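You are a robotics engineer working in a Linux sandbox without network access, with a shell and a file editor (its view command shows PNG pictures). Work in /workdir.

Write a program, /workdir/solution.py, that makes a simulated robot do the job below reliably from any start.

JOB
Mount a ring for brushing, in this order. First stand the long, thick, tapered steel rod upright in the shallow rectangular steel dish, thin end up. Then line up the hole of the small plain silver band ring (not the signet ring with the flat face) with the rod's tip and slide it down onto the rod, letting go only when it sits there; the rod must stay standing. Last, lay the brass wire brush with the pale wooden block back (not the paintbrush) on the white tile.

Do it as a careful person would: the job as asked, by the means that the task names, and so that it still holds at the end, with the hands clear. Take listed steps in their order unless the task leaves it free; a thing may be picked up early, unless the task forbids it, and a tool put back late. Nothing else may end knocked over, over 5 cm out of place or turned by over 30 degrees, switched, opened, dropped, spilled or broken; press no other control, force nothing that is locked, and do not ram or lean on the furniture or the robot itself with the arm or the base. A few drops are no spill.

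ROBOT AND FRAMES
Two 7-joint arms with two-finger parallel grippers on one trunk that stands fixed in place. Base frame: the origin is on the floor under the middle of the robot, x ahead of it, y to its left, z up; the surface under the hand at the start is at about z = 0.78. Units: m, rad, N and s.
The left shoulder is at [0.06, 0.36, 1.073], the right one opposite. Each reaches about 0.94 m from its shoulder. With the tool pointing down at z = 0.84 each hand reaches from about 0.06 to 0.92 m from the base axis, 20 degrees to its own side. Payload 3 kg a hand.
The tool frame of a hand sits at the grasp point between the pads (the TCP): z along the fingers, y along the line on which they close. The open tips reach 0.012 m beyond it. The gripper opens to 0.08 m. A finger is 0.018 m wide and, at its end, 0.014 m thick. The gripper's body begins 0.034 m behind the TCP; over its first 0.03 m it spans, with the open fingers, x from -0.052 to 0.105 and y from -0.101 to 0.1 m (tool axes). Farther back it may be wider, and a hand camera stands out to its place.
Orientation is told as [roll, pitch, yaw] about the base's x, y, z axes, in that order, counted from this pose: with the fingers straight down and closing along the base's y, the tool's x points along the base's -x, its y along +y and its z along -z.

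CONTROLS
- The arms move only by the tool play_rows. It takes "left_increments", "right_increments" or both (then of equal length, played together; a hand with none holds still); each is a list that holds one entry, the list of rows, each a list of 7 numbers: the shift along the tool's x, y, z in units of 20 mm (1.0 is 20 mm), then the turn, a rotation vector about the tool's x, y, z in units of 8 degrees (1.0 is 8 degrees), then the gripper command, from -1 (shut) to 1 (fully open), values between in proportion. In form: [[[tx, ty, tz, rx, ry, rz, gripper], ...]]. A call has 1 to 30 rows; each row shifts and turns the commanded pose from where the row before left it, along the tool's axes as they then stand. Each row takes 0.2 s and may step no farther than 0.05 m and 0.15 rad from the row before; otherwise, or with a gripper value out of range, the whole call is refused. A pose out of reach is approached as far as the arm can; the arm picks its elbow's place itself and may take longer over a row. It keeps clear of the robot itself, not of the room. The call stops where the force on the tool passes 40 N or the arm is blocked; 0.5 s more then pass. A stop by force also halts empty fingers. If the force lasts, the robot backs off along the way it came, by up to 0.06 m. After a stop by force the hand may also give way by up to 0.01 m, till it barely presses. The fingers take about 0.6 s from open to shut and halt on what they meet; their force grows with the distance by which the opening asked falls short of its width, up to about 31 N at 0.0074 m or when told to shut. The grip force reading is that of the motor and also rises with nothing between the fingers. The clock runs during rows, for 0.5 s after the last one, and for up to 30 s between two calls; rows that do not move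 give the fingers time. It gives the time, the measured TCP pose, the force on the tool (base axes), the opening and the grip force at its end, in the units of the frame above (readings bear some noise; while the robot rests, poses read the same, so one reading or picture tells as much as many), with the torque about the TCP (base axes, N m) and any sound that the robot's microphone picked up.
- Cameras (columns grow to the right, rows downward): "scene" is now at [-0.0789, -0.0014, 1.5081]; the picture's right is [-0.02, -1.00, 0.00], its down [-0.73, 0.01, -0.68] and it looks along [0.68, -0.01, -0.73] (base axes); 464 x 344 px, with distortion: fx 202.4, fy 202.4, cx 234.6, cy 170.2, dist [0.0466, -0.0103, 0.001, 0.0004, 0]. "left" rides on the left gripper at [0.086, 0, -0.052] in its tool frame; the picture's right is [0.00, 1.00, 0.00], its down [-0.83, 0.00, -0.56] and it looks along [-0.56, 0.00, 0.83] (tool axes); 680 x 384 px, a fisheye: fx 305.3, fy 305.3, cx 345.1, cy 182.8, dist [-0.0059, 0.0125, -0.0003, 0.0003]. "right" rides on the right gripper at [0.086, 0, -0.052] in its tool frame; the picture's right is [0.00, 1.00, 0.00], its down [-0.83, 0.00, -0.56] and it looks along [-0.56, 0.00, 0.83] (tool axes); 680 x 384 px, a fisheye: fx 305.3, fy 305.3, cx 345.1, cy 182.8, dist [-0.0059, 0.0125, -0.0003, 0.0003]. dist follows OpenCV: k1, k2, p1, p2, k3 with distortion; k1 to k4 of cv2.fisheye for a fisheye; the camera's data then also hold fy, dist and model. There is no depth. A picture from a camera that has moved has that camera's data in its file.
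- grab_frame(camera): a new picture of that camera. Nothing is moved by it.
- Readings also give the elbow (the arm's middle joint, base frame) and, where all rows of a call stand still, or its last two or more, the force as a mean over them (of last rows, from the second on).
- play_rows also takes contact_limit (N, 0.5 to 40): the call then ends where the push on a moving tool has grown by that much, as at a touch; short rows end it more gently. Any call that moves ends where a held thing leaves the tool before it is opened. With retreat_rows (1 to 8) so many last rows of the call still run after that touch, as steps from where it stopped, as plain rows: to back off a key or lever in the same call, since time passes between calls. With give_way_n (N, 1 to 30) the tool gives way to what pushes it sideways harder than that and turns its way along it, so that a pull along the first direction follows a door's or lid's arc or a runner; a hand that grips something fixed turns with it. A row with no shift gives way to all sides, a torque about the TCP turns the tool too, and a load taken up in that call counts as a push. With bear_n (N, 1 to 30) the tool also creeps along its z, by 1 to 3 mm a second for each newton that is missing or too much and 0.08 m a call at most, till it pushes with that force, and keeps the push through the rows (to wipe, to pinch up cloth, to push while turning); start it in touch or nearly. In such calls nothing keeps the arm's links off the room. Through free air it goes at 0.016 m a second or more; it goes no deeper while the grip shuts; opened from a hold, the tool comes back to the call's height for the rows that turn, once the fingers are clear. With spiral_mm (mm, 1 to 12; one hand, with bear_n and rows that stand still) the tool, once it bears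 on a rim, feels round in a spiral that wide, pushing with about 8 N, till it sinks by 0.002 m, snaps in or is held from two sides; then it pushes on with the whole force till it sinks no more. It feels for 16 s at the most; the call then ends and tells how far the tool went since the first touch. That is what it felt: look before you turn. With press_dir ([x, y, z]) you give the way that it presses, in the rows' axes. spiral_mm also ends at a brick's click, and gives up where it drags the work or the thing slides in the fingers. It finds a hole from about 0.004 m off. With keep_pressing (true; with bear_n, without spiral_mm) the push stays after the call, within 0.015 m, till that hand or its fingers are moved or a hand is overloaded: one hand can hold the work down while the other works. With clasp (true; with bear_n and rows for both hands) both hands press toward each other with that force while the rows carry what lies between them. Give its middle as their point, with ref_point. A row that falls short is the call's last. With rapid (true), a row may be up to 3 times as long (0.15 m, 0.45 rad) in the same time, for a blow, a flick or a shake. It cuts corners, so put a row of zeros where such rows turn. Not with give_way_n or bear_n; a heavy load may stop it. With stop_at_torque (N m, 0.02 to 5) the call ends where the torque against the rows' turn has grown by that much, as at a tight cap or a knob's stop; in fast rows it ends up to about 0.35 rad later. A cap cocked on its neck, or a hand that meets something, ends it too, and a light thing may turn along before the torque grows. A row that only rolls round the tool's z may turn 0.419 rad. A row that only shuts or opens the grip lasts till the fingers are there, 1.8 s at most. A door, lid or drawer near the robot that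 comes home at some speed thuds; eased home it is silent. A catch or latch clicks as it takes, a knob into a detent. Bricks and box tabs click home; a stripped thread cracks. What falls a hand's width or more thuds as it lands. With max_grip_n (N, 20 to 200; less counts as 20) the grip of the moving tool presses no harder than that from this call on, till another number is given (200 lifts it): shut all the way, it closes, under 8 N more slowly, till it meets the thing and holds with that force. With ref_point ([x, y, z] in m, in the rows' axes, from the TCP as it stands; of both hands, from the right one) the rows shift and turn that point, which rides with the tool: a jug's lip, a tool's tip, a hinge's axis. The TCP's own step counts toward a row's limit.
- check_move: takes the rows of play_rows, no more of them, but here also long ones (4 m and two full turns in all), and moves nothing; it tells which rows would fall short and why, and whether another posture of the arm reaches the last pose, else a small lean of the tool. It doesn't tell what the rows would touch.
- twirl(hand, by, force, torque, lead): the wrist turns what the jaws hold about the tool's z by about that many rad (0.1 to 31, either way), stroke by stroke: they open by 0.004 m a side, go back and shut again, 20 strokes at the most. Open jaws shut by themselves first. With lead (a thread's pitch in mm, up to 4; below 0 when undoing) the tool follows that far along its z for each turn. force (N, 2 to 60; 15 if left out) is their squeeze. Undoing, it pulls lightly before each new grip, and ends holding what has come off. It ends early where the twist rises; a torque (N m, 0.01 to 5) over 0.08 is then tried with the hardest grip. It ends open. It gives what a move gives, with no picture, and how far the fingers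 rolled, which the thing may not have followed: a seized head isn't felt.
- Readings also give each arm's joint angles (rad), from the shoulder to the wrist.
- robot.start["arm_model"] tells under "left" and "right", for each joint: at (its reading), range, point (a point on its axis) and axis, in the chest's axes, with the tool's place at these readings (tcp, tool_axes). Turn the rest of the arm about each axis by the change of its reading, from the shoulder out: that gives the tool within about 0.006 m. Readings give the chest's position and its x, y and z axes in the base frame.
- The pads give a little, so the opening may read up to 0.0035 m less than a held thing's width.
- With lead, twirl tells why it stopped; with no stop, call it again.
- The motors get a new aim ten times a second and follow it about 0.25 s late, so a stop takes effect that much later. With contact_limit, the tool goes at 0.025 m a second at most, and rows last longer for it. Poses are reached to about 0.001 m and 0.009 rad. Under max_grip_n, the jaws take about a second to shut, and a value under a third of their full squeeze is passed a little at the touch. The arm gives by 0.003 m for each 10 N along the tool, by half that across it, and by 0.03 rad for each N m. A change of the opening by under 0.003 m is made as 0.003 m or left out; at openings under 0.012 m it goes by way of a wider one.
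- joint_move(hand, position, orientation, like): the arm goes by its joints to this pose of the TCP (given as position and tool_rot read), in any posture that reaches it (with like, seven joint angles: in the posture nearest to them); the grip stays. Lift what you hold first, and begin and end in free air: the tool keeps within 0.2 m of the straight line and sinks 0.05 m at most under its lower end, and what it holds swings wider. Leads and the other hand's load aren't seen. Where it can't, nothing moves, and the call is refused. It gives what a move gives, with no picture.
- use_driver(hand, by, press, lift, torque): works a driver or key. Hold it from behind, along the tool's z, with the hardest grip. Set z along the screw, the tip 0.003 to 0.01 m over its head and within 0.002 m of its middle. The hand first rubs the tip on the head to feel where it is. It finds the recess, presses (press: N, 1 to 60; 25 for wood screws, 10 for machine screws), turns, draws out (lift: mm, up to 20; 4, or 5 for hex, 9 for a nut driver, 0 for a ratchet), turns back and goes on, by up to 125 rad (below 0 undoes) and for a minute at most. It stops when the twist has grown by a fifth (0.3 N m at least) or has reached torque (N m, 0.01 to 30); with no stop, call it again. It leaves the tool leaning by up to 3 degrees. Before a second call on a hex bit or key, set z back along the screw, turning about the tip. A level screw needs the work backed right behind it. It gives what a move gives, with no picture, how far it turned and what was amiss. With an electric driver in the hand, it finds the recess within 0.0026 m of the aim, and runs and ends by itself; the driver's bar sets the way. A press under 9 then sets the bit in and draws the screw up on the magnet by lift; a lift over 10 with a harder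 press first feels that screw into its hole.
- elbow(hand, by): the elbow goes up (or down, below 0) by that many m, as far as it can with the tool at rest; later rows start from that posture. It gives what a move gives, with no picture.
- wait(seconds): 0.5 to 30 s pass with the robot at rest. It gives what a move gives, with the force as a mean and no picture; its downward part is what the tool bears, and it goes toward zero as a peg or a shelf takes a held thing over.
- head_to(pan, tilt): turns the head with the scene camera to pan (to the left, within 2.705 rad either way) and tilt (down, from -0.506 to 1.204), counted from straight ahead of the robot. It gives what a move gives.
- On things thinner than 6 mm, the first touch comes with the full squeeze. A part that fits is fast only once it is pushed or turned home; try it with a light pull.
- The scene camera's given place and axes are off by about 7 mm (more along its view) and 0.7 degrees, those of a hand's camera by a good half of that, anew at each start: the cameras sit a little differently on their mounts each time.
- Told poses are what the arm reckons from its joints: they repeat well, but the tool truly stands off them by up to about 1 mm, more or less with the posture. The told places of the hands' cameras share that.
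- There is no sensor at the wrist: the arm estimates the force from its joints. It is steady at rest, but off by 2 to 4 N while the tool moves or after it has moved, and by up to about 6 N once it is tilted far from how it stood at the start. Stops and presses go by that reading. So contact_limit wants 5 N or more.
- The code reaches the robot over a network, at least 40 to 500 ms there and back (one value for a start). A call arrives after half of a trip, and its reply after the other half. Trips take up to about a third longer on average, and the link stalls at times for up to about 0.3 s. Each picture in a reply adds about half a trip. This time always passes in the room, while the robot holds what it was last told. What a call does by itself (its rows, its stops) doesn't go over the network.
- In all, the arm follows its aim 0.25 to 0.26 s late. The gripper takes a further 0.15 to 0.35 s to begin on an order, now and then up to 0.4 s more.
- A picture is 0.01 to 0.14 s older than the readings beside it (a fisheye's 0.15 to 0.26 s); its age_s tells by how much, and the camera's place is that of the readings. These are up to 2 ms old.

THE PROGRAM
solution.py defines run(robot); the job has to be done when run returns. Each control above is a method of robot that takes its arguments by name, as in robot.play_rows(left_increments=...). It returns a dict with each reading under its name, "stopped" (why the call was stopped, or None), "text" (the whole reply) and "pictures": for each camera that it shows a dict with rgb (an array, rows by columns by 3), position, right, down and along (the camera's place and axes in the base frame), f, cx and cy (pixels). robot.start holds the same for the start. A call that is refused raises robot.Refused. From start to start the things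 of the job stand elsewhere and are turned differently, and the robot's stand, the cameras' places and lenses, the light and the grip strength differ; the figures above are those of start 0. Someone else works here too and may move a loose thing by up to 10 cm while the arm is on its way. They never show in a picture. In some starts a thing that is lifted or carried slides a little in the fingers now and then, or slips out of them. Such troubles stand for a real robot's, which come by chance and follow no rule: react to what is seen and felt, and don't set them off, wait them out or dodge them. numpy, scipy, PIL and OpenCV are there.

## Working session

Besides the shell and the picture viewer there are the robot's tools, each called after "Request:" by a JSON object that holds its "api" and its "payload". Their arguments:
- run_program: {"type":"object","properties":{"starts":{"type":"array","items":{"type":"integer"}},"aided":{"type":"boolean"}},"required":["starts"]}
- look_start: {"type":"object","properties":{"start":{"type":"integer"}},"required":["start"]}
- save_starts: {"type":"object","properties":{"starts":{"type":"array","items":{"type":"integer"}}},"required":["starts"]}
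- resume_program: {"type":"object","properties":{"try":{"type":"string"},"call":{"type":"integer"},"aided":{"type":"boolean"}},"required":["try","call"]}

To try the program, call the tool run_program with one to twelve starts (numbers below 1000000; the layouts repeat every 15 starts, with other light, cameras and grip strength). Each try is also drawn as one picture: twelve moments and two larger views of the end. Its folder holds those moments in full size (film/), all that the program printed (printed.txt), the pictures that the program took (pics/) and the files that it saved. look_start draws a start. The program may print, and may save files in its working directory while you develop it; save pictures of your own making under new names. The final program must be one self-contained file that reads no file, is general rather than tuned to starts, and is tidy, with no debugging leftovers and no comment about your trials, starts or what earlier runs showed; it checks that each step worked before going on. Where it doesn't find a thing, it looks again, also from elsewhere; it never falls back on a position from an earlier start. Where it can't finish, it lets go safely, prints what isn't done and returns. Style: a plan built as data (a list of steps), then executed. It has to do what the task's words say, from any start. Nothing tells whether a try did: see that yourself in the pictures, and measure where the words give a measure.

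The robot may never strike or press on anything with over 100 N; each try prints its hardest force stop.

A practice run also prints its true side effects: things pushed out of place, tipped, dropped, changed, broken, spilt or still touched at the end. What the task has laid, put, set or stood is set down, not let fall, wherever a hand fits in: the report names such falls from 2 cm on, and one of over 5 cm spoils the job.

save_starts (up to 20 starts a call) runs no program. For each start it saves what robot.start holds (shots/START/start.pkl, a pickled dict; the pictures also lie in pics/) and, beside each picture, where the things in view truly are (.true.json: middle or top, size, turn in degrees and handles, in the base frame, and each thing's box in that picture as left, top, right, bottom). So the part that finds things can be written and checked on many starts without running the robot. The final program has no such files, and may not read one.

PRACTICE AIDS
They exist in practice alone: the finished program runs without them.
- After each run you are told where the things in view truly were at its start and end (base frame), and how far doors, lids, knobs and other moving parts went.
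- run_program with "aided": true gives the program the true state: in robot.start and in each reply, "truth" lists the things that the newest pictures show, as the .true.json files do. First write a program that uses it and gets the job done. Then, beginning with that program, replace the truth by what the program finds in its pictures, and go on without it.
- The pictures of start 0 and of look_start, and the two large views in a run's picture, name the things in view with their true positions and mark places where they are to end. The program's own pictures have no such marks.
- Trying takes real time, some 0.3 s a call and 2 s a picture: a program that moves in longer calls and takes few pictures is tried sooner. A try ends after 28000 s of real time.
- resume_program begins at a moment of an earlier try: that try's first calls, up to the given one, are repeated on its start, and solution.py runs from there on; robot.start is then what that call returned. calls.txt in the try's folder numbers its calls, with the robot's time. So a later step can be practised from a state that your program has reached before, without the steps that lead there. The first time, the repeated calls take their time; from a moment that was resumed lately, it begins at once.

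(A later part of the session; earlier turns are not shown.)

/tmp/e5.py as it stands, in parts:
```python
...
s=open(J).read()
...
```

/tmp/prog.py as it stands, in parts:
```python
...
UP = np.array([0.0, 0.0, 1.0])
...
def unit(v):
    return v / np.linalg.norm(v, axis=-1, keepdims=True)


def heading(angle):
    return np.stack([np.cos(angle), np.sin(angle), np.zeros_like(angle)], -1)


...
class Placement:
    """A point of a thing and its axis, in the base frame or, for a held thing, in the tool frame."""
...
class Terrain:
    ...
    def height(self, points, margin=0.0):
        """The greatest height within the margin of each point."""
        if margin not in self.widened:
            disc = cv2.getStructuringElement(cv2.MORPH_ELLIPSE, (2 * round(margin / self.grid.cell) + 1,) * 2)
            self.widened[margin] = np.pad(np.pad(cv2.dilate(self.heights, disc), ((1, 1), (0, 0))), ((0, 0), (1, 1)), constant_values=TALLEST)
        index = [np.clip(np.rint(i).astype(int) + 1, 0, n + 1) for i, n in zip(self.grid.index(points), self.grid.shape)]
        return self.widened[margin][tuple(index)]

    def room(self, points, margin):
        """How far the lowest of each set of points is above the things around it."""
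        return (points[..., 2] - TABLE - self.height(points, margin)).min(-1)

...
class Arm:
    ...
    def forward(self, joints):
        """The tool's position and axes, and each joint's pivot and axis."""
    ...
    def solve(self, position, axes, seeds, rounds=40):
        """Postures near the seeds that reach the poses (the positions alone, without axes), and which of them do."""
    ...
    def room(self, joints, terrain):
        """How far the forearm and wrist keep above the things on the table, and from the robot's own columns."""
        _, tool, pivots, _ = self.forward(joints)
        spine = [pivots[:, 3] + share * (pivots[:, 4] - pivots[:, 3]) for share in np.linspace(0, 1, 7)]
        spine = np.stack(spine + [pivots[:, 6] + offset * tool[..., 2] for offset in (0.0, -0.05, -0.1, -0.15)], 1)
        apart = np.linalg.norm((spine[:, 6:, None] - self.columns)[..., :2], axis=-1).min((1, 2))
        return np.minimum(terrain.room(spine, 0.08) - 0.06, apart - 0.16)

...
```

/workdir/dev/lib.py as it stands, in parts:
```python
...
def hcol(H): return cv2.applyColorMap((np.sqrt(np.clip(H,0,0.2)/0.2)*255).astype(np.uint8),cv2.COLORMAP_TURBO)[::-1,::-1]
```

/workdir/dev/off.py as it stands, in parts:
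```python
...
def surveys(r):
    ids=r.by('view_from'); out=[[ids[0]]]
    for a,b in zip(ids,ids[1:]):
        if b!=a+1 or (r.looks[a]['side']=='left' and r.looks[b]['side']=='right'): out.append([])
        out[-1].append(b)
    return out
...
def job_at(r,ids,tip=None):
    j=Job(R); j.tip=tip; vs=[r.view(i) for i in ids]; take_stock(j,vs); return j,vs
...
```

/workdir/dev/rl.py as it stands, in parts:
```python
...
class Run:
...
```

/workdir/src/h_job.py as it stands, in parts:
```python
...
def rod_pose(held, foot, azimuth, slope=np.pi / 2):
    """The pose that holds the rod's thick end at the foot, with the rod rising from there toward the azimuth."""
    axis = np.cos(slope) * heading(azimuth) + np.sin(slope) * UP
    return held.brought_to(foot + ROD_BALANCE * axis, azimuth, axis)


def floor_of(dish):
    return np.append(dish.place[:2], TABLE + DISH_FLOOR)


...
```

```bash
cd /workdir; cat dev/build.sh dev/tail.py dev/scen_mix.py dev/off.py dev/sm.sh dev/ed.py
```

```text
cd /workdir; cat src/*.py > solution.py; [ "$1" = final ] || cat dev/tail.py >> solution.py; python3 -c "import solution"; wc -l solution.py


# ===== development logging =====
import sys as _sys, pickle as _pickle, time as _time, functools as _ft, traceback as _tb
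_LOG = {'looks': [], 'calls': [], 'truth': {}}
np.set_printoptions(precision=4, suppress=True, linewidth=200)
def _name(x):
    for k, v in list(globals().items()):
        if v is x and k.isupper(): return k.lower()
        if isinstance(v, list) and k.isupper():
            for i, u in enumerate(v):
                if u is x: return '%s%d' % (k.lower(), i)
    return 'tile'
def _fmt(x):
    if isinstance(x, Found): return 'Found(%s yaw%.1f s%.2f)' % (x.place, np.degrees(x.yaw), x.score)
    if isinstance(x, Placement): return 'Placement(%s %s)' % (x.point * 1000, x.axis)
    if isinstance(x, Route): return 'Route(%s m%.2f d%s az%.0f q%s)' % (x.hand.side, x.merit, None if x.detail is None else np.round(x.detail, 2), np.degrees(bearing(x.poses[0][1][:, 2] + x.poses[0][1][:, 0] * 0.01)), x.posture.round(2))
    if isinstance(x, (tuple, list)): return '(' + ', '.join(_fmt(v) for v in x) + ')'
    if isinstance(x, Shape): return _name(x)
    if isinstance(x, (float, np.floating)): return '%.3f' % x
    return str(x)[:80]
def _wrap(name):
    f = globals().get(name)
    if f is None: return
    @_ft.wraps(f)
    def g(*a, **k):
        t = _time.time(); r = f(*a, **k)
        def ids(v):
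            if isinstance(v, View): return ('V', v.n)
            if isinstance(v, list) and v and isinstance(v[0], View): return ('VS', [u.n for u in v])
            if isinstance(v, (Placement, Found)): return (type(v).__name__, {k: x for k, x in v.__dict__.items() if k != 'shape'})
            if isinstance(v, Shape): return ('Shape', _name(v))
            if isinstance(v, tuple): return tuple(ids(u) for u in v)
            return v if isinstance(v, (np.ndarray, float, int, np.floating, type(None))) else None
        _LOG['calls'].append((name, [ids(v) for v in a], ids(r)))
        print('  ', name, _fmt(a[0]) if isinstance(a[0], Shape) else '', '->', _fmt(r), '%.1fs' % (_time.time() - t)); return r
    globals()[name] = g
for _n in ('locate', 'find_lying_rod', 'fit_lying_rod', 'fit_held_rod', 'fit_standing_rod', 'fit_held_ring', 'find_tile', 'calibrate', 'ring_on_rod', 'find_standing_rod', 'find_ring', 'find_brush', 'fit_tip', 'fit_loose_ring'): _wrap(_n)
_choose = Job.choose
def _c(self, *a, **k):
    r = _choose(self, *a, **k); print('   choose', _fmt(r)); return r
class _Spy:
    def __init__(s, r): s._r = r; s.start = r.start; s.Refused = r.Refused; s.n = 0; s.clock = 0
    def __getattr__(s, name):
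        def call(**k):
            s.n += 1
            try: r = getattr(s._r, name)(**k)
            except s._r.Refused as e: print('  REFUSED', s.n, name, str(e)[:200]); s.n -= 1; raise
            if name == 'joint_move' and r[k['hand'] + '_gripper_width'] < 0.045: print('    jm', s.n, np.array(k['position']), '%.1fs' % (r['clock'] - s.clock))
            if name == 'wait' and _HOME: print('    home', (_HOME[0] - r[_HOME[1] + '_position']) * 1000)
            s.last = r; s.clock = r.get('clock', s.clock)
            if r.get('stopped'): print('  STOP call', s.n, name, r['stopped'][:90], [(r[h + '_position'], r[h + '_contact_force'], r[h + '_gripper_width']) for h in SIDES if h + '_increments' in k or k.get('hand') == h])
            return r
        return call
_search = search
def search(*a, **k):
    r = _search(*a, **k)
    if _tb.extract_stack()[-2].name.startswith('fit_held'): print('     score %.2f' % r[1], r[0])
    return r
_settle = Hand.settle_up
def _s(self, reply, *a, **k):
    aim = self.aim
    try: return _settle(self, reply, *a, **k)
    except Setback as e:
        print('  SETBACK call', self.robot.n, self.side, e, 'aim', aim[0], 'pose', self.pose[0], self.joints, 'w', self.width, reply['text'][:200].replace('\n', ' ')); raise
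Hand.settle_up = _s
_go = Job.go
def _g(self, route):
    if route is not None and _tb.extract_stack()[-2].name != 'view_from': print('   go', _fmt(route), 'clock', route.hand.robot.clock)
    try: return _go(self, route)
    except Setback as e: print('   go failed:', e); raise
Job.go = _g
_look = Hand.look
_NAMES = {'ring mandrel': 'rod', 'plain band ring': 'ring', 'steel dish': 'dish', 'brass wire brush': 'brush', 'white tile': 'tile'}
def _l(self):
    v = _look(self); v.n = len(_LOG['looks']); tr = self.robot.last.get('truth') or []
    tr = {_NAMES[t['name']]: t for t in tr if t['name'] in _NAMES}
    who = [f.name for f in _tb.extract_stack()[:-1] if not f.name.startswith('<') and f.name != 'look_from'][-1]
    pic = {k: x for k, x in v.picture.items() if k != 'rgb'}
    _LOG['looks'].append(dict(side=self.side, pic=pic, call=self.robot.n, tool=self.pose, width=self.width, truth=tr, who=who, mount=self.mount))
    if who != 'view_from': print('  look', v.n, 'call', self.robot.n, who, self.pose[0], 'w', self.width, {k: (t.get('centre'), t.get('tilt'), t['yaw']) for k, t in tr.items() if k in who})
    return v
Hand.look = _l
_home = Hand.home_in; _HOME = []
def _h(self, *a):
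    _HOME[:] = a[0], self.side
    try: _home(self, *a)
    finally: _HOME.clear()
    if self.robot.start.get('truth'):
        tr = {t['name']: t for t in self.robot.grab_frame(camera=self.side)['truth']}
        r, m = tr.get('plain band ring'), tr.get('ring mandrel')
        if r and m: print('  ALIGN', (np.array(r['centre']) - m['centre'])[:2] * 1000, 'tilt', r.get('tilt'), 'resid', (a[0] - self.pose[0]) * 1000)
Hand.home_in = _h
_run = run
def run(robot):
    out = _sys.stdout; _sys.stdout = open('log.txt', 'w', buffering=1); spy = _Spy(robot)
    try: _run(spy)
    except Exception: _tb.print_exc(file=_sys.stdout); _tb.print_exc(file=out)
    finally:
        print('END clock', spy.clock); _pickle.dump(_LOG, open('log.pkl', 'wb')); _sys.stdout = out
        print(''.join(l for l in open('log.txt') if not l.startswith(' '))[-700:])

# ----- practice scenario: let things fall on purpose -----
_drops = [0, 0]
_rng = np.random.default_rng()
def _truth(hand, name):
    for side in ('scene', hand.side):
        for t in hand.robot.grab_frame(camera=side).get('truth') or []:
            if t['name'] == name: return t['centre'], t.get('tilt'), t['yaw']
def _let_go(hand, offset, n, held_rows, opening=0.08):
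    step = offset @ hand.aim[1] / 0.02 / n
    rows = [[*map(float, step), 0, 0, 0, -1 if i < held_rows else opening / 0.04 - 1] for i in range(n)]
    hand.note(hand.robot.play_rows(**{hand.side + '_increments': [rows]})); hand.aim = hand.pose; hand.opening = opening; hand.load = None
_stand = stand_rod
def stand_rod(job):
    _drops[0] += 1
    if _drops[0] > len(ROD_DROPS): return _stand(job)
    kind, hand = ROD_DROPS[_drops[0] - 1], job.route.hand
    route = job.go(best_route(hand, rod_routes(job, job.held), job.terrain, 0.07))
    for pose in route.poses[1:3]: hand.move(*pose)
    beside = route.poses[3][0] + 0.12 * unit((route.poses[2][0] - route.poses[3][0]) * (1, 1, 0))
    hand.move(beside, route.poses[3][1])
    if kind == 'stand': hand.shift(-0.025 * UP); _let_go(hand, 0 * UP, 4, 0)
    else: _let_go(hand, route.poses[3][0] - hand.aim[0], 6, 3)
    hand.robot.wait(seconds=3)
    print('Dropped', kind, hand.pose[0], _truth(hand, 'ring mandrel'), _truth(hand, 'steel dish'))
    raise Setback('practice drop')
_mount = mount_ring
def mount_ring(job):
    _drops[1] += 1
    if _drops[1] > RING_DROPS: return _mount(job)
    hand = job.route.hand
    route = best_route(hand, ring_routes(job, job.held), job.terrain, 0.05)
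    start, stops = hand.path_to(route.posture, job.obstacles)
    k = _rng.integers(max(1, len(stops) - 1) // (1 + (_drops[1] < RING_DROPS)) + 0) if len(stops) > 2 else 0
    hand.path_to = lambda *a: (start, stops[:k + 1])
    at, axes = hand.arm.forward(stops)[:2]
    hand.travel(Route([(at[k], axes[k])], posture=route.posture), job.obstacles); del hand.path_to
    _let_go(hand, 0.08 * unit((route.poses[0][0] - hand.aim[0] + 1e-4) * (1, 1, 0)), 3, 0, 0.04)
    hand.robot.wait(seconds=2)
    print('Dropped ring', hand.pose[0], 'tilt %.2f' % np.arccos((hand.pose[1] @ job.held.axis)[2]), _truth(hand, 'plain band ring'))
    raise Setback('practice drop')
WORK[0].actions = (take_rod, stand_rod); WORK[1].actions = (take_ring, mount_ring)
del PLAN[4]
BRUSHES = BRUSHES_ON_TILE = []
import sys; sys.path.insert(0,'/workdir/dev')
from rl import *
class R: start=pickle.load(open('/workdir/shots/1/start.pkl','rb'))
def surveys(r):
    ids=r.by('view_from'); out=[[ids[0]]]
    for a,b in zip(ids,ids[1:]):
        if b!=a+1 or (r.looks[a]['side']=='left' and r.looks[b]['side']=='right'): out.append([])
        out[-1].append(b)
    return out
def truth(r,ids):
    t={}
    for i in ids: t.update(r.looks[i]['truth'])
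    return t
def job_at(r,ids,tip=None):
    j=Job(R); j.tip=tip; vs=[r.view(i) for i in ids]; take_stock(j,vs); return j,vs
def all_surveys(pattern='01[5-9]_start*'):
    out=[(f's{s}',(lambda s=s: survey_(s)[0])) for s in sorted(SURV)]
    for d in sorted(glob.glob('/workdir/runs/'+pattern)):
        if not os.path.exists(d+'/log.pkl'): continue
        r=Run(d)
        for ids in surveys(r)[:3]:
            if len(ids)>=9: out.append((f"{os.path.basename(d).replace('start','')}:{ids[0]}",(lambda r=r,ids=ids:[r.view(i) for i in ids])))
    return out
# summary of runs: sh dev/sm.sh 016
for d in /workdir/runs/$1_start*; do echo "== $(basename $d)"; grep -E "^[A-Z]|STOP|SETB|REFUSED|ALIGN|go |Error|score|ring_on|fit_stand|None" $d/log.txt | sed -e 's/play_rows stopped in row/row/; s/the force on the tool changed by as much as was asked; the[a-z ]*/touch /' | cut -c1-${2:-150}; done
def edit(p,*pairs):
    s=open(p).read()
    for a,b in pairs:
        assert s.count(a)==1,(p,a,s.count(a))
        s=s.replace(a,b)
    open(p,'w').write(s)
def between(p,a,b):
    s=open(p).read(); i=s.index(a); return s[i:s.index(b,i)]
A,B,C,D,E,F,G,J=('/workdir/src/'+n+'.py' for n in 'a_head b_view c_height d_find e_fit f_arm g_hand h_job'.split())
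```

```bash
cd /workdir; cut -c1-230 runs/022_start58/log.txt | grep -v "^ *$" | sed -n 1,200p | grep -n -i -v "grab_frame\|wait" | tail -120; ls runs/022_start58 runs/022_start58/film
```

```text
9:   find_tile  -> Found([0.2997 0.1476 0.786 ] yaw3.5 s1.00) 1.3s
10:   go Route(left m-0.26 d[0.2 0. ] az-145 q[ 0.22  0.6   0.21  1.62  0.06  1.04 -2.16]) clock 90.4
11:  look 18 call 92 take_lying_rod [0.6649 0.0763 0.9145] w 0.0802 {'rod': ([0.668, 0.078, 0.79], 2, -145.0)}
12:  look 19 call 96 take_lying_rod [0.6648 0.0763 0.8294] w 0.0338 {'rod': ([0.668, 0.078, 0.79], 2, -145.0)}
13:   fit_lying_rod  -> (Placement([664.5474  74.8592 789.8174] [ 0.8224  0.5677 -0.0375]), 0.483) 0.2s
14:   go Route(left m-0.92 d0.17 az-170 q[ 0.37  1.11  0.51  1.07 -0.37  1.16 -2.15]) clock 136.7
15:    jm 102 [0.6559 0.0096 0.8483] 1.7s
16:    jm 103 [ 0.6458 -0.0557  0.8483] 1.2s
17:    jm 104 [ 0.6356 -0.1211  0.8483] 1.8s
18:Dropped stand [ 0.5874 -0.1372  0.8946] ([0.591, -0.136, 0.89], 90, 72.0) ([0.651, -0.24, 0.789], 0, -14.0)
19:Could not stand the rod in the dish: practice drop
20:   locate dish -> Found([ 0.6507 -0.2401  0.798 ] yaw166.4 s1.10) 3.6s
21:   fit_standing_rod  -> ([ 0.5914 -0.1359  0.9999], 0.769) 3.4s
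22:   find_standing_rod  -> [ 0.5914 -0.1359  0.9999] 4.0s
23:   ring_on_rod  -> 0.028 0.0s
24:   locate ring -> Found([0.377 0.162 0.792] yaw-17.4 s1.02) 2.2s
25:   locate tile -> Found([0.2994 0.1473 0.786 ] yaw4.7 s1.01) 4.1s
26:   go Route(right m-0.92 dNone az70 q[-0.02  0.32 -0.13  2.44  1.71  1.37  0.39]) clock 259.4
27:   go Route(right m-0.67 d5.76 az150 q[ 0.09  0.84  0.26  1.48 -0.09  0.96 -2.28]) clock 300.4
28:    jm 215 [ 0.6206 -0.1403  0.899 ] 2.5s
29:    jm 216 [ 0.6523 -0.1398  0.8873] 1.7s
30:    jm 217 [ 0.684  -0.1394  0.8756] 1.9s
31:    jm 218 [ 0.7157 -0.139   0.8639] 1.7s
32:Dropped rim [ 0.6462 -0.2375  0.9195] ([0.681, -0.309, 0.802], 80, 114.0) ([0.657, -0.205, 0.789], 0, -53.0)
33:Could not stand the rod in the dish: practice drop
34:   locate dish -> Found([ 0.6568 -0.2055  0.798 ] yaw126.8 s1.01) 3.7s
35:   fit_standing_rod  -> ([ 0.6112 -0.2051  1.0041], 0.185) 3.4s
36:   find_standing_rod  -> None 4.0s
37:   fit_lying_rod  -> (Placement([ 657.7461 -286.525   789.8174] [-0.4729  0.8803 -0.0375]), 0.386) 1.0s
38:   fit_lying_rod  -> (Placement([ 660.859  -278.504   789.8174] [ 0.4474 -0.8935 -0.0375]), 0.402) 1.0s
39:   fit_lying_rod  -> (Placement([ 700.9725 -359.1275  789.8174] [-0.4583  0.888  -0.0375]), 0.288) 1.0s
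40:   fit_lying_rod  -> (Placement([ 700.1078 -360.8485  789.8174] [ 0.3999 -0.9158 -0.0375]), 0.290) 1.0s
41:   find_lying_rod  -> Placement([ 660.859  -278.504   789.8174] [ 0.4474 -0.8935 -0.0375]) 10.4s
42:   locate ring -> Found([0.3771 0.1621 0.792 ] yaw-3.1 s1.04) 2.1s
43:   locate tile -> Found([0.2992 0.1476 0.786 ] yaw4.2 s1.03) 4.3s
44:   go Route(right m-1.68 d[0.2  0.02] az117 q[-0.04  0.42  0.11  1.9   0.17  0.91 -2.08]) clock 421.7
45:  look 56 call 325 take_lying_rod [ 0.6699 -0.2954  0.9149] w 0.0798 {'rod': ([0.681, -0.309, 0.802], 80, 114.0)}
46:  look 57 call 329 take_lying_rod [ 0.6693 -0.2955  0.8293] w 0.0338 {'rod': ([0.681, -0.309, 0.802], 80, 114.0)}
47:   fit_lying_rod  -> (Placement([ 664.7392 -276.561   789.8174] [ 0.4059 -0.9132 -0.0375]), 0.376) 0.3s
48:   go Route(right m-0.60 d5.06 az110 q[ 0.15  0.92  0.08  1.31  0.12  0.93 -1.79]) clock 475.5
49:    jm 335 [ 0.7253 -0.2405  0.834 ] 1.1s
50:    jm 336 [ 0.7778 -0.187   0.834 ] 1.5s
51:  look 58 call 341 stand_rod [ 0.7569 -0.1288  0.9212] w 0.0186 {'rod': ([0.758, -0.13, 0.94], 83, 111.0)}
52:   locate dish -> Found([ 0.657  -0.2052  0.798 ] yaw126.9 s1.12) 0.6s
53:     score 0.34 [ 0.0021  0.0014 -0.4866  0.0165]
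54:   fit_held_rod  -> Placement([-13.5096   1.296    2.4932] [0.9475 0.0128 0.3194]) 0.7s
55:  STOP call 343 play_rows stopped in row 9 (right hand): the arm was blocked (forearm on something outside); the com [([0.6573, -0.198, 0.9244], [-0.5, 5.0, -0.1], 0.0182)]
56:  look 59 call 345 stand_rod [ 0.6575 -0.198   0.9244] w 0.0182 {'rod': ([0.653, -0.184, 0.935], 93, -73.0)}
57:     score 0.33 [ 0.0029  0.0012 -0.4357  0.016 ]
58:   fit_held_rod  -> Placement([-18.7458   1.0142   2.4878] [0.9626 0.0124 0.2707]) 0.6s
59:  STOP call 348 play_rows stopped in row 19 (right hand): the arm was blocked (forearm on something outside); the co [([0.6571, -0.1974, 0.9137], [-1.1, 4.9, 0.5], 0.0182)]
60:  look 60 call 350 stand_rod [ 0.6572 -0.1974  0.9138] w 0.0182 {'rod': ([0.653, -0.184, 0.925], 92, -73.0)}
61:     score 0.33 [ 0.0022  0.0013 -0.4488  0.0159]
62:   fit_held_rod  -> Placement([-18.781    1.1446   1.5703] [0.9589 0.0123 0.2834]) 1.0s
63:  STOP call 353 play_rows stopped in row 8 (right hand): the arm was blocked (forearm on something outside); the com [([0.6304, -0.1141, 0.9206], [-1.0, 4.4, 1.6], 0.0703)]
64:  SETBACK call 353 right stopped in row 8 (right hand): the arm was blocked (forearm on something outside); the commanded pose is now the measured one aim [ 0.6263 -0.1128  0.9137] pose [ 0.6304 -0.1141  0.9206] [ 1.216  1.117 -0.
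65:Could not stand the rod in the dish: stopped in row 8 (right hand): the arm was blocked (forearm on something outside); the commanded pose is now the measured one
66:  STOP call 354 play_rows stopped in row 2 (right hand): the arm was blocked (forearm on something outside); the com [([0.626, -0.0961, 0.9218], [1.3, 5.2, 2.3], 0.0703)]
67:  SETBACK call 354 right stopped in row 2 (right hand): the arm was blocked (forearm on something outside); the commanded pose is now the measured one aim [ 0.6173 -0.0778  0.9101] pose [ 0.626  -0.0961  0.9218] [ 1.223  1.134 -0.
68:   locate dish -> Found([ 0.6256 -0.2314  0.798 ] yaw139.5 s1.10) 2.9s
69:   fit_standing_rod  -> ([ 0.6566 -0.2133  1.0044], 0.196) 3.2s
70:   find_standing_rod  -> None 3.7s
71:   fit_lying_rod  -> (Placement([877.7066 -57.5752 789.8174] [-0.716   0.6971 -0.0375]), 0.601) 0.9s
72:   fit_lying_rod  -> (Placement([876.1479 -42.6131 789.8174] [ 0.7529 -0.6571 -0.0375]), 0.429) 0.9s
73:   fit_lying_rod  -> (Placement([ 654.8923 -299.6588  789.8174] [-0.7792  0.6256 -0.0375]), 0.318) 0.9s
74:   fit_lying_rod  -> (Placement([ 647.8292 -288.9382  789.8174] [ 0.7548 -0.6549 -0.0375]), 0.242) 1.0s
75:   find_lying_rod  -> Placement([877.7066 -57.5752 789.8174] [-0.716   0.6971 -0.0375]) 9.1s
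76:   locate ring -> Found([0.377  0.1619 0.792 ] yaw-1.7 s1.00) 1.9s
77:   locate tile -> Found([0.2992 0.1473 0.786 ] yaw4.2 s1.02) 4.0s
78:   go failed: the place is out of reach or too cramped
79:Could not stand the rod in the dish: the place is out of reach or too cramped
80:   locate dish -> Found([ 0.6254 -0.2313  0.798 ] yaw139.5 s1.08) 3.4s
81:   fit_standing_rod  -> ([0.6753 0.137  1.0004], 0.138) 3.1s
82:   find_standing_rod  -> None 3.7s
83:   fit_lying_rod  -> (Placement([882.2496 -53.3535 789.8174] [-0.725   0.6878 -0.0375]), 0.578) 1.6s
84:   fit_lying_rod  -> (Placement([876.0792 -46.6085 789.8174] [ 0.75   -0.6603 -0.0375]), 0.453) 0.9s
85:   fit_lying_rod  -> (Placement([ 653.1238 -302.5554  789.8174] [-0.754   0.6558 -0.0375]), 0.298) 1.0s
86:   fit_lying_rod  -> (Placement([ 646.3523 -288.4617  789.8174] [ 0.7395 -0.6721 -0.0375]), 0.244) 1.0s
87:   find_lying_rod  -> Placement([882.2496 -53.3535 789.8174] [-0.725   0.6878 -0.0375]) 13.7s
88:   locate ring -> Found([0.3771 0.1621 0.792 ] yaw10.1 s1.04) 1.9s
89:   locate tile -> Found([0.2992 0.1474 0.786 ] yaw4.3 s1.02) 3.8s
90:   go failed: the place is out of reach or too cramped
91:Could not stand the rod in the dish: the place is out of reach or too cramped
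92:   locate dish -> Found([ 0.6255 -0.2314  0.798 ] yaw139.6 s1.11) 3.0s
93:   fit_standing_rod  -> ([0.511  0.147  1.0062], 0.094) 3.0s
94:   find_standing_rod  -> None 3.6s
95:   fit_lying_rod  -> (Placement([880.9092 -53.9381 789.8174] [-0.7346  0.6774 -0.0375]), 0.532) 0.9s
96:   fit_lying_rod  -> (Placement([870.1355 -52.1723 789.8174] [ 0.7522 -0.6579 -0.0375]), 0.508) 0.9s
97:   fit_lying_rod  -> (Placement([ 655.2996 -298.4069  789.8174] [-0.7845  0.619  -0.0375]), 0.266) 0.9s
98:   fit_lying_rod  -> (Placement([ 643.9392 -287.5309  789.8174] [ 0.757  -0.6523 -0.0375]), 0.228) 0.8s
99:   find_lying_rod  -> Placement([880.9092 -53.9381 789.8174] [-0.7346  0.6774 -0.0375]) 8.2s
100:   locate ring -> Found([0.3771 0.1622 0.792 ] yaw7.2 s1.02) 2.0s
101:   locate tile -> Found([0.2993 0.1474 0.786 ] yaw4.4 s1.02) 4.8s
102:   go failed: the place is out of reach or too cramped
103:Could not stand the rod in the dish: the place is out of reach or too cramped
104:   locate dish -> Found([ 0.6256 -0.2313  0.798 ] yaw139.5 s1.12) 2.9s
105:   fit_standing_rod  -> ([0.6752 0.1426 1.0007], 0.154) 3.5s
106:   find_standing_rod  -> None 4.0s
107:   fit_lying_rod  -> (Placement([881.9182 -53.2419 789.8174] [-0.725   0.6877 -0.0375]), 0.531) 1.0s
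108:   fit_lying_rod  -> (Placement([876.1911 -43.259  789.8174] [ 0.7507 -0.6596 -0.0375]), 0.428) 0.9s
109:   fit_lying_rod  -> (Placement([ 696.1506 -244.3943  789.8174] [-0.7756  0.6301 -0.0375]), 0.250) 1.0s
110:   fit_lying_rod  -> (Placement([ 685.0296 -245.0473  789.8174] [ 0.7545 -0.6552 -0.0375]), 0.205) 1.0s
111:   find_lying_rod  -> Placement([881.9182 -53.2419 789.8174] [-0.725   0.6877 -0.0375]) 9.4s
112:   locate ring -> Found([0.377  0.1619 0.792 ] yaw-1.2 s1.00) 2.0s
113:   locate tile -> Found([0.2994 0.1475 0.786 ] yaw4.7 s1.01) 3.6s
114:   go failed: the place is out of reach or too cramped
115:Could not stand the rod in the dish: the place is out of reach or too cramped
116:   locate dish -> Found([ 0.6255 -0.2315  0.798 ] yaw139.5 s1.06) 3.5s
117:   fit_standing_rod  -> ([0.5371 0.2511 1.0043], 0.076) 3.2s
118:   find_standing_rod  -> None 3.7s
119:   fit_lying_rod  -> (Placement([882.5193 -53.918  789.8174] [-0.7219  0.6909 -0.0375]), 0.561) 0.8s
120:   fit_lying_rod  -> (Placement([877.0777 -46.9217 789.8174] [ 0.7461 -0.6647 -0.0375]), 0.445) 1.0s
121:   fit_lying_rod  -> (Placement([ 197.4371 -430.4913  789.8174] [-0.0234  0.999  -0.0375]), 0.366) 1.0s
122:   fit_lying_rod  -> (Placement([ 197.7866 -401.305   789.8174] [-0.0146 -0.9992 -0.0375]), 0.343) 1.0s
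123:   find_lying_rod  -> Placement([882.5193 -53.918  789.8174] [-0.7219  0.6909 -0.0375]) 9.8s
124:   locate ring -> Found([0.377 0.162 0.792] yaw-38.5 s1.03) 1.9s
125:   locate tile -> Found([0.2991 0.1474 0.786 ] yaw4.3 s1.02) 3.8s
126:Not done: stand the rod in the dish
127:Not done: slide the ring onto the rod
128:END clock 1140.8
runs/022_start58:
calls.txt
film
film.png
log.pkl
log.txt
pics
printed.txt
solution.py

runs/022_start58/film:
00_0s.png
01_35s.png
02_71s.png
03_153s.png
04_196s.png
05_283s.png
06_358s.png
07_504s.png
08_660s.png
09_843s.png
10_1011s.png
11_1141s.png
```

```bash
cd /workdir; sed -n 334,356p runs/022_start58/calls.txt | cut -c1-400; sed -n 64p runs/022_start58/log.txt | cut -c200-700; ls runs/022_start58/pics | sed -n 110,135p; grep -h "blocked" runs/0*/log.txt | cut -c1-200; grep -l blocked runs/0*/log.txt
```

```text
334 477.0 s play_rows
335 478.1 s joint_move
336 479.6 s joint_move
337 480.5 s play_rows
338 482.4 s play_rows
339 484.4 s play_rows
340 485.4 s wait
341 485.5 s grab_frame
342 489.5 s play_rows
343 491.7 s play_rows
344 492.8 s wait
345 492.8 s grab_frame
346 494.3 s play_rows
347 495.1 s play_rows
348 499.4 s play_rows
349 500.5 s wait
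350 500.5 s grab_frame
351 502.3 s play_rows
352 503.6 s play_rows
353 506.1 s play_rows
354 507.1 s play_rows
355 508.9 s play_rows
356 510.2 s play_rows
141  0.9206] [ 1.216  1.117 -0.609  1.485 -0.997  1.723 -0.806] w 0.0703 clock: 506.1 left_position: [0.2998, 0.6002, 1.1502] left_tool_rot: [0.0, 0.0, 0.703] left_contact_force: [-1.8, 0.2, -0.1] left_moment: [0.0, -0.04, 0.08] left_gripper_width: 0.0802 left_grip_force: 
315_left.png
319_left.json
319_left.png
323_left.json
323_left.png
328_left.json
328_left.png
333_left.json
333_left.png
337_left.json
337_left.png
342_left.json
342_left.png
346_left.json
346_left.png
352_left.json
352_left.png
363_right.json
363_right.png
367_right.json
367_right.png
380_right.json
380_right.png
384_right.json
384_right.png
389_right.json
  STOP call 345 play_rows stopped in row 14 (right hand): the arm was blocked; the commanded pose is now the measure [([0.6355, -0.1841, 0.9201], [-0.1, -3.8, -8.0], 0.0203)]
  SETBACK call 345 right stopped in row 14 (right hand): the arm was blocked; the commanded pose is now the measured one aim [ 0.6247 -0.1818  0.9028] pose [ 0.6355 -0.1841  0.9201] [-0.206  1.007  0.
Could not stand the rod in the dish: stopped in row 14 (right hand): the arm was blocked; the commanded pose is now the measured one
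  STOP call 343 play_rows stopped in row 9 (right hand): the arm was blocked (forearm on something outside); the com [([0.6573, -0.198, 0.9244], [-0.5, 5.0, -0.1], 0.0182)]
  STOP call 348 play_rows stopped in row 19 (right hand): the arm was blocked (forearm on something outside); the co [([0.6571, -0.1974, 0.9137], [-1.1, 4.9, 0.5], 0.0182)]
  STOP call 353 play_rows stopped in row 8 (right hand): the arm was blocked (forearm on something outside); the com [([0.6304, -0.1141, 0.9206], [-1.0, 4.4, 1.6], 0.0703)]
  SETBACK call 353 right stopped in row 8 (right hand): the arm was blocked (forearm on something outside); the commanded pose is now the measured one aim [ 0.6263 -0.1128  0.9137] pose [ 0.6304 -0.11
Could not stand the rod in the dish: stopped in row 8 (right hand): the arm was blocked (forearm on something outside); the commanded pose is now the measured one
  STOP call 354 play_rows stopped in row 2 (right hand): the arm was blocked (forearm on something outside); the com [([0.626, -0.0961, 0.9218], [1.3, 5.2, 2.3], 0.0703)]
  SETBACK call 354 right stopped in row 2 (right hand): the arm was blocked (forearm on something outside); the commanded pose is now the measured one aim [ 0.6173 -0.0778  0.9101] pose [ 0.626  -0.09
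runs/022_start56/log.txt
runs/022_start58/log.txt
```

View /workdir/runs/022_start58/film/07_504s.png

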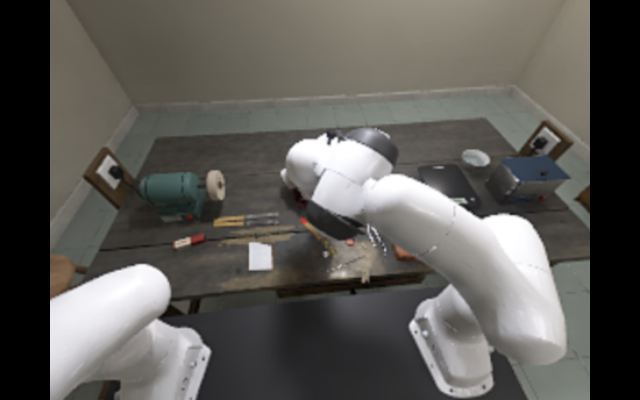

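```bash
cd /workdir; cat > /tmp/a.py <<'E'
import sys; sys.path.insert(0,'/workdir/dev')
from off import *
np.set_printoptions(precision=3,suppress=True,linewidth=200)
r=Run('022_start58'); S=surveys(r); print([ (s[0],len(s)) for s in S])
j,vs=job_at(r,S[2]); h=j.hands[0]
q=np.array([[1.216,1.117,-0.609,1.485,-0.997,1.723,-0.806]])
at,tool,piv,ax=h.arm.forward(q); print(at,tool,piv,ax,h.arm.room(q,j.terrain))
print(h.arm.low,h.arm.high)
# planned
q0=np.array([[0.15,0.92,0.08,1.31,0.12,0.93,-1.79]])
held=Placement(np.array([-13.5,1.3,2.5])/1000,unit(np.array([0.9475,0.0128,0.3194])))
foot=floor_of(j.dish); az=5.06
for pose in [rod_pose(held,foot+0.03*UP-0.1*heading(az)+0.12*heading(az+np.pi/2),az,s) for s in (0,0.5,1.0)]+[rod_pose(held,foot+d,az) for d in (0.03*UP,0*UP,-0.09*heading(az),-0.12*heading(az)+0.1*UP)]:
    q0,ok=h.arm.solve(pose[0][None],pose[1][None],q0); at,tool,piv,ax=h.arm.forward(q0)
    print(pose[0],q0,ok,h.arm.room(q0,j.terrain),piv[0,3],piv[0,4],piv[0,6])
H=j.terrain.heights
for p in [(0.505,-0.015)]: print(j.terrain.height(np.array(p+(0,)),0.04))
cv2.imwrite('/tmp/h.png',cv2.resize(hcol(H),None,fx=1.5,fy=1.5))
E
dev/py /tmp/a.py; grep -n "blocked" runs/022_start56/log.txt | cut -c1-330;  sed -n 1,70p runs/022_start56/log.txt | cut -c1-200 | tail -42
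```

```text
[(0, 18), (20, 18), (38, 18), (61, 18), (79, 18), (97, 18), (115, 18), (133, 18)]
[[ 0.63  -0.115  0.92 ]] [[[-0.094 -0.941  0.326]
  [ 0.247 -0.339 -0.908]
  [ 0.964 -0.004  0.264]]] [[[ 0.06  -0.36   1.073]
  [ 0.06  -0.36   1.073]
  [ 0.159 -0.094  1.212]
  [ 0.213 -0.082  1.151]
  [ 0.497  0.067  0.924]
  [ 0.497  0.067  0.924]
  [ 0.598 -0.024  0.894]]] [[[ 0.     0.     1.   ]
  [-0.938  0.348  0.   ]
  [ 0.312  0.843  0.438]
  [-0.682  0.52  -0.514]
  [ 0.686  0.21  -0.697]
  [-0.584 -0.413 -0.699]
  [ 0.326 -0.908  0.264]]] [-0.02]
[-2.862 -1.728 -2.862  0.105 -2.862 -0.576 -3.648] [2.862 1.728 2.862 3.037 2.862 3.124 2.077]
[ 0.777 -0.18   0.821] [[ 0.457  0.918 -0.204  1.359 -0.213  0.876 -1.462]] [ True] [0.059] [ 0.337 -0.243  1.201] [ 0.675 -0.158  1.02 ] [ 0.765 -0.15   0.915]
[ 0.771 -0.164  0.876] [[ 0.754  0.961 -0.461  1.305 -0.509  1.086 -1.197]] [ True] [0.104] [ 0.305 -0.181  1.193] [ 0.649 -0.07   1.04 ] [ 0.745 -0.095  0.944]
[ 0.757 -0.124  0.916] [[ 0.947  1.16  -0.62   1.109 -0.718  1.414 -1.091]] [ True] [0.1] [ 0.284 -0.131  1.138] [0.618 0.028 1.007] [ 0.723 -0.033  0.94 ]
[ 0.656 -0.199  0.931] [[ 1.262  1.14  -0.797  1.661 -0.994  1.527 -0.777]] [ True] [-0.029] [ 0.211 -0.082  1.153] [ 0.524 -0.017  0.925] [ 0.623 -0.11   0.899]
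[ 0.656 -0.199  0.901] [[ 1.236  1.201 -0.769  1.614 -0.968  1.533 -0.757]] [ True] [-0.059] [ 0.218 -0.08   1.132] [ 0.525 -0.016  0.896] [ 0.623 -0.11   0.869]
[ 0.625 -0.114  0.901] [[ 1.3    1.239 -0.721  1.468 -0.903  1.685 -0.841]] [ True] [-0.057] [ 0.198 -0.067  1.117] [0.49  0.065 0.891] [ 0.593 -0.025  0.869]
[ 0.615 -0.086  1.001] [[ 1.393  1.065 -0.788  1.545 -0.972  1.723 -0.949]] [ True] [0.059] [ 0.171 -0.071  1.175] [0.475 0.089 0.984] [0.582 0.003 0.969]
0.03
60:  STOP call 345 play_rows stopped in row 14 (right hand): the arm was blocked; the commanded pose is now the measure [([0.6355, -0.1841, 0.9201], [-0.1, -3.8, -8.0], 0.0203)]
61:  SETBACK call 345 right stopped in row 14 (right hand): the arm was blocked; the commanded pose is now the measured one aim [ 0.6247 -0.1818  0.9028] pose [ 0.6355 -0.1841  0.9201] [-0.206  1.007  0.164  1.525  1.34   2.026  0.667] w 0.0203 clock: 620.9 left_position: [0.3001, 0.6, 1.1501] left_tool_rot: [0.002, 0.0, 0.702] 
62:Could not stand the rod in the dish: stopped in row 14 (right hand): the arm was blocked; the commanded pose is now the measured one
    jm 222 [ 0.6976 -0.0963  0.8956] 1.9s
    jm 223 [ 0.7151 -0.1112  0.8874] 1.8s
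    jm 224 [ 0.7325 -0.1262  0.8792] 1.8s
Dropped rim [ 0.6236 -0.1778  0.9193] ([0.528, -0.132, 0.799], 168, -13.0) ([0.62, -0.171, 0.789], 0, 77.0)
Could not stand the rod in the dish: practice drop
   locate dish -> Found([ 0.6204 -0.1711  0.798 ] yaw77.4 s1.14) 3.2s
   fit_standing_rod  -> ([ 0.581  -0.1336  1.0044], 0.189) 5.5s
   find_standing_rod  -> None 6.1s
   fit_lying_rod  -> (Placement([ 544.9017 -133.0889  789.8174] [-0.9783  0.2039 -0.0375]), 0.458) 1.9s
   fit_lying_rod  -> (Placement([ 557.9558 -137.3929  789.8174] [ 0.9831 -0.1794 -0.0375]), 0.385) 1.1s
   fit_lying_rod  -> (Placement([ 663.0564 -125.1343  789.8174] [ 0.023   0.999  -0.0375]), 0.321) 1.1s
   fit_lying_rod  -> (Placement([ 662.954  -138.9842  789.8174] [ 0.0197 -0.9991 -0.0375]), 0.313) 1.1s
   fit_lying_rod  -> (Placement([ 543.1331 -134.8541  803.4615] [-0.9676  0.2264 -0.1116]), 0.576) 1.0s
   fit_lying_rod  -> (Placement([ 524.047  -128.6902  802.758 ] [ 0.9546 -0.2676  0.131 ]), 0.450) 1.0s
   fit_lying_rod  -> (Placement([ 655.7867 -121.6676  794.6721] [0.1222 0.991  0.054 ]), 0.365) 1.0s
   fit_lying_rod  -> (Placement([ 661.1623 -115.3402  792.2214] [-0.1698 -0.9853  0.0161]), 0.368) 1.0s
   find_lying_rod  -> Placement([ 543.1331 -134.8541  803.4615] [-0.9676  0.2264 -0.1116]) 26.2s
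   locate ring -> Found([0.3284 0.2326 0.792 ] yaw23.7 s1.22) 2.0s
   locate tile -> Found([0.2984 0.147  0.786 ] yaw4.0 s1.02) 3.8s
   go Route(right m-0.43 d[0.2 0. ] az-13 q[-0.29  0.16  0.73  2.37 -0.45  0.54  1.03]) clock 541.3
  look 56 call 327 take_lying_rod [ 0.5423 -0.1344  0.928 ] w 0.0796 {'rod': ([0.528, -0.132, 0.799], 168, -13.0)}
  look 57 call 331 take_lying_rod [ 0.5419 -0.1347  0.8432] w 0.0341 {'rod': ([0.528, -0.132, 0.799], 168, -13.0)}
   fit_lying_rod  -> (Placement([ 543.3166 -134.0698  803.4615] [-0.9668  0.23   -0.1116]), 0.473) 0.3s
   go Route(right m-0.77 d1.92 az-70 q[ 0.77  0.91 -0.53  1.49  0.43  0.87  1.36]) clock 600.4
    jm 337 [ 0.6049 -0.131   0.8638] 1.7s
    jm 338 [ 0.6682 -0.1279  0.8638] 1.9s
    jm 339 [ 0.7314 -0.1248  0.8638] 1.7s
  look 58 call 344 stand_rod [ 0.7498 -0.1743  0.9059] w 0.0203 {'rod': ([0.742, -0.153, 0.905], 150, -69.0)}
   locate dish -> Found([ 0.6219 -0.1708  0.798 ] yaw77.4 s1.16) 0.2s
     score 0.53 [ 0.0081  0.0013 -0.5364 -0.0059]
   fit_held_rod  -> Placement([ 7.9362  1.0537 16.3457] [ 0.9016 -0.0024  0.4325]) 0.3s
  STOP call 345 play_rows stopped in row 14 (right hand): the arm was blocked; the commanded pose is now the measure [([0.6355, -0.1841, 0.9201], [-0.1, -3.8, -8.0], 0.0203)]
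  SETBACK call 345 right stopped in row 14 (right hand): the arm was blocked; the commanded pose is now the measured one aim [ 0.6247 -0.1818  0.9028] pose [ 0.6355 -0.1841  0.9201] [-0.206  1.007  0.
Could not stand the rod in the dish: stopped in row 14 (right hand): the arm was blocked; the commanded pose is now the measured one
   go Route(right m-0.18 dNone az-14 q[ 0.14  0.27  0.28  2.37 -0.52  0.4   1.1 ]) clock 620.9
    jm 347 [ 0.6045 -0.1676  0.9282] 1.9s
    jm 348 [ 0.5734 -0.1506  0.9282] 1.9s
    jm 349 [ 0.5423 -0.1336  0.9282] 1.9s
  STOP call 352 play_rows stopped in row 29 (right hand): the force on the tool changed by as much as was asked; the [([0.5419, -0.1333, 0.8095], [-0.3, 1.1, -2.6], 0.0203)]
   locate dish -> Found([ 0.6206 -0.1707  0.798 ] yaw77.3 s1.13) 3.4s
   fit_standing_rod  -> ([ 0.5683 -0.1365  1.0004], 0.211) 4.9s
   find_standing_rod  -> None 5.5s
```

```bash
cd /workdir; for d in runs/01[6-9]* runs/02*; do echo "$(basename $d) $(grep -B1 'fit_held_rod' $d/log.txt | grep score | sed 's/ *score//' | tr '\n' ';' | cut -c1-200)"; done; sed -n 70,110p runs/022_start56/log.txt | cut -c1-200
```

```text
016_start32  0.65 [ 0.0002  0.0012 -0.0018 -0.0055]; 0.70 [ 0.001   0.001  -0.0093 -0.0006];
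016_start33  0.76 [ 0.0048 -0.0001 -0.0057 -0.0005]; 0.77 [ 0.0041  0.0001 -0.0081  0.0014];
016_start35  0.76 [ 0.0003 -0.0002 -0.0281 -0.0005]; 0.75 [ 0.0018  0.0002 -0.0125  0.0004];
016_start36  0.69 [0.0021 0.0012 0.0012 0.0087]; 0.69 [ 0.0013  0.0015 -0.0125  0.006 ];
016_start38 
016_start39  0.78 [-0.0016  0.0011 -0.0409 -0.0006]; 0.78 [0.0012 0.0006 0.0061 0.0025]; 0.79 [ 0.0005  0.0007 -0.0069  0.0033];
016_start40  0.68 [0.0016 0.0011 0.0292 0.0056]; 0.71 [0.0011 0.0013 0.0277 0.0083];
016_start41 
017_start38  0.68 [ 0.0008  0.0014 -0.0234  0.0002]; 0.72 [ 0.0001  0.0013 -0.0396  0.0029];
017_start40  0.68 [0.0011 0.0011 0.0076 0.0011]; 0.74 [-0.0002  0.0008 -0.0095 -0.0001];
017_start41  0.75 [ 0.0008  0.0004 -0.0194  0.0011]; 0.72 [ 0.0027  0.0005  0.0036 -0.0031];
017_start42  0.56 [ 0.0014  0.0016 -0.0327 -0.0079]; 0.57 [ 0.0026  0.0015 -0.0126 -0.0031];
018_start43  0.70 [ 0.0022  0.0009  0.0367 -0.0047]; 0.71 [ 0.0016  0.0009  0.0321 -0.0038];
018_start44  0.77 [ 0.0013  0.0006 -0.0063  0.0033]; 0.76 [ 0.0017  0.0001  0.0028 -0.0022];
018_start45  0.69 [ 0.0015 -0.0004  0.0118  0.0033]; 0.70 [ 0.0011 -0.0006  0.0277  0.0076];
018_start46  0.72 [-0.0011  0.0004 -0.0005 -0.0011]; 0.72 [-0.0029  0.0004 -0.0195 -0.0043];
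018_start47  0.54 [-0.0034  0.0009  0.2418 -0.0062]; 0.64 [-0.0029  0.0007  0.2497 -0.0012];
019_start48 
019_start49  0.74 [ 0.0007  0.0011 -0.0025 -0.0031]; 0.75 [ 0.0006  0.0012 -0.007  -0.003 ];
019_start50  0.78 [ 0.0017 -0.0007  0.0022 -0.0021]; 0.79 [ 0.0013 -0.0007  0.0002 -0.0013];
019_start51  0.58 [0.0002 0.0009 0.0103 0.0129]; 0.65 [-0.0011  0.001  -0.0157  0.0127];
020_start48  0.74 [ 0.0019  0.0002  0.0017 -0.0007]; 0.79 [0.0022 0.0005 0.0024 0.0002];
020_start49  0.66 [ 0.      0.0016 -0.0012 -0.0103]; 0.72 [-0.0005  0.0017 -0.0083 -0.0073];
020_start50  0.71 [-0.0002  0.      0.0009 -0.0074]; 0.68 [ 0.0014  0.0003  0.0155 -0.009 ];
020_start51  0.67 [-0.0023  0.0014  0.01    0.007 ]; 0.64 [-0.0022  0.0016  0.0049  0.0036];
021_start52  0.70 [-0.0012  0.0003  0.0111 -0.0043]; 0.76 [-0.0012  0.0001  0.0083 -0.0021];
021_start53 
021_start54 
021_start55 
022_start56  0.53 [ 0.0081  0.0013 -0.5364 -0.0059]; 0.69 [-0.0036  0.0001 -0.0138  0.0054]; 0.55 [-0.0002 -0.0009 -0.0966 -0.0034]; 0.67 [-0.0048  0.0003 -0.0225  0.0068]; 0.67 [-0.004   0.0003 -0.0168  0.0071];
022_start57  0.80 [ 0.0019  0.0003  0.0013 -0.0002]; 0.63 [ 0.0031  0.0002  0.0041 -0.0038];
022_start58  0.34 [ 0.0021  0.0014 -0.4866  0.0165]; 0.33 [ 0.0029  0.0012 -0.4357  0.016 ]; 0.33 [ 0.0022  0.0013 -0.4488  0.0159];
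022_start59  0.80 [ 0.0022  0.0005  0.0072 -0.013 ]; 0.79 [ 0.0022  0.0003  0.0055 -0.01  ];
   find_standing_rod  -> None 5.5s
   fit_lying_rod  -> (Placement([ 534.7156 -130.6464  789.8174] [-0.9743  0.222  -0.0375]), 0.540) 0.9s
   fit_lying_rod  -> (Placement([ 543.2482 -131.9832  789.8174] [ 0.9802 -0.1943 -0.0375]), 0.436) 0.9s
   fit_lying_rod  -> (Placement([ 637.1337 -235.2749  789.8174] [ 0.2824  0.9586 -0.0375]), 0.282) 0.9s
   fit_lying_rod  -> (Placement([ 639.2365 -225.9948  789.8174] [-0.2074 -0.9775 -0.0375]), 0.222) 1.0s
   find_lying_rod  -> Placement([ 534.7156 -130.6464  789.8174] [-0.9743  0.222  -0.0375]) 10.1s
   locate ring -> Found([0.3284 0.2326 0.792 ] yaw-42.0 s1.18) 2.2s
   locate tile -> Found([0.2984 0.1469 0.786 ] yaw4.0 s1.02) 3.6s
   go Route(right m-1.52 d[0.1 0. ] az-13 q[-0.3   0.21  0.75  2.34 -0.36  0.6   0.95]) clock 769.1
  look 77 call 449 take_lying_rod [ 0.5335 -0.131   0.9145] w 0.0801 {'rod': ([0.529, -0.131, 0.799], 168, -13.0)}
  look 78 call 453 take_lying_rod [ 0.5342 -0.1311  0.8298] w 0.0343 {'rod': ([0.529, -0.131, 0.799], 168, -13.0)}
   fit_lying_rod  -> (Placement([ 534.9583 -129.5817  789.8174] [-0.9752  0.2179 -0.0375]), 0.339) 0.2s
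   go Route(right m-0.79 d1.92 az-70 q[ 0.32  0.82  0.04  1.51 -0.13  0.82  1.65]) clock 828.8
    jm 459 [ 0.5999 -0.1282  0.8489] 1.5s
    jm 460 [ 0.6655 -0.1265  0.8489] 1.6s
    jm 461 [ 0.7311 -0.1248  0.8489] 1.6s
  look 79 call 466 stand_rod [ 0.7493 -0.1748  0.9055] w 0.0198 {'rod': ([0.75, -0.176, 0.912], 127, -70.0)}
   locate dish -> Found([ 0.6224 -0.1705  0.798 ] yaw77.2 s1.17) 0.2s
     score 0.69 [-0.0036  0.0001 -0.0138  0.0054]
   fit_held_rod  -> Placement([1.1149 0.5478 1.248 ] [ 0.9988  0.0021 -0.0487]) 0.3s
  STOP call 468 play_rows stopped in row 20 (right hand): the force on the tool changed by as much as was asked; the [([0.6223, -0.1714, 0.8895], [0.0, -3.6, -7.9], 0.0198)]
  look 80 call 470 stand_rod [ 0.6224 -0.1713  0.8898] w 0.0198 {'rod': ([0.624, -0.176, 0.895], 94, -63.0)}
     score 0.55 [-0.0002 -0.0009 -0.0966 -0.0034]
   fit_held_rod  -> Placement([ 1.3299 -0.4288  4.7804] [ 0.9994 -0.0066  0.034 ]) 0.3s
  STOP call 473 play_rows stopped in row 19 (right hand): the force on the tool changed by as much as was asked; the [([0.6241, -0.1755, 0.8898], [0.0, -3.1, -7.1], 0.0198)]
  look 81 call 475 stand_rod [ 0.6242 -0.1754  0.89  ] w 0.0198 {'rod': ([0.626, -0.18, 0.894], 89, 114.0)}
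     score 0.67 [-0.0048  0.0003 -0.0225  0.0068]
   fit_held_rod  -> Placement([1.0412 0.7762 0.0741] [ 0.9992  0.0035 -0.04  ]) 0.3s
  STOP call 478 play_rows stopped in row 20 (right hand): the force on the tool changed by as much as was asked; the [([0.6226, -0.1697, 0.8895], [1.1, -3.0, -7.5], 0.0198)]
  look 82 call 480 stand_rod [ 0.6215 -0.1696  0.8895] w 0.0198 {'rod': ([0.623, -0.174, 0.894], 94, -60.0)}
     score 0.67 [-0.004   0.0003 -0.0168  0.0071]
   fit_held_rod  -> Placement([1.0912 0.6988 0.871 ] [ 0.9989  0.0039 -0.0457]) 0.3s
  look 83 call 485 stand_rod [ 0.6519 -0.2546  0.89  ] w 0.0697 {'rod': ([0.627, -0.181, 0.894], 90, -176.0)}
  look 84 call 488 stand_rod [ 0.6616 -0.2822  0.9901] w 0.0697 {'rod': ([0.627, -0.181, 0.894], 90, -176.0)}
   locate dish -> Found([ 0.6221 -0.1713  0.798 ] yaw77.3 s1.10) 0.3s
   fit_standing_rod  -> ([ 0.6249 -0.1732  1.0055], 0.614) 0.3s
   go Route(left m-0.77 d0.78 az140 q[-0.22  0.14  0.73  2.52 -0.21  1.31 -0.01]) clock 886.2
  look 85 call 499 take_ring [0.3281 0.233  0.8462] w 0.0257 {'ring': ([0.328, 0.233, 0.786], 0, 129.0)}
   locate ring -> Found([0.3279 0.234  0.792 ] yaw-12.4 s1.33) 0.0s
  look 86 call 502 take_ring [0.3277 0.2339 0.8165] w 0.0257 {'ring': ([0.328, 0.233, 0.786], 0, 129.0)}
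   locate ring -> Found([0.3274 0.2341 0.792 ] yaw-39.4 s1.16) 0.0s
```

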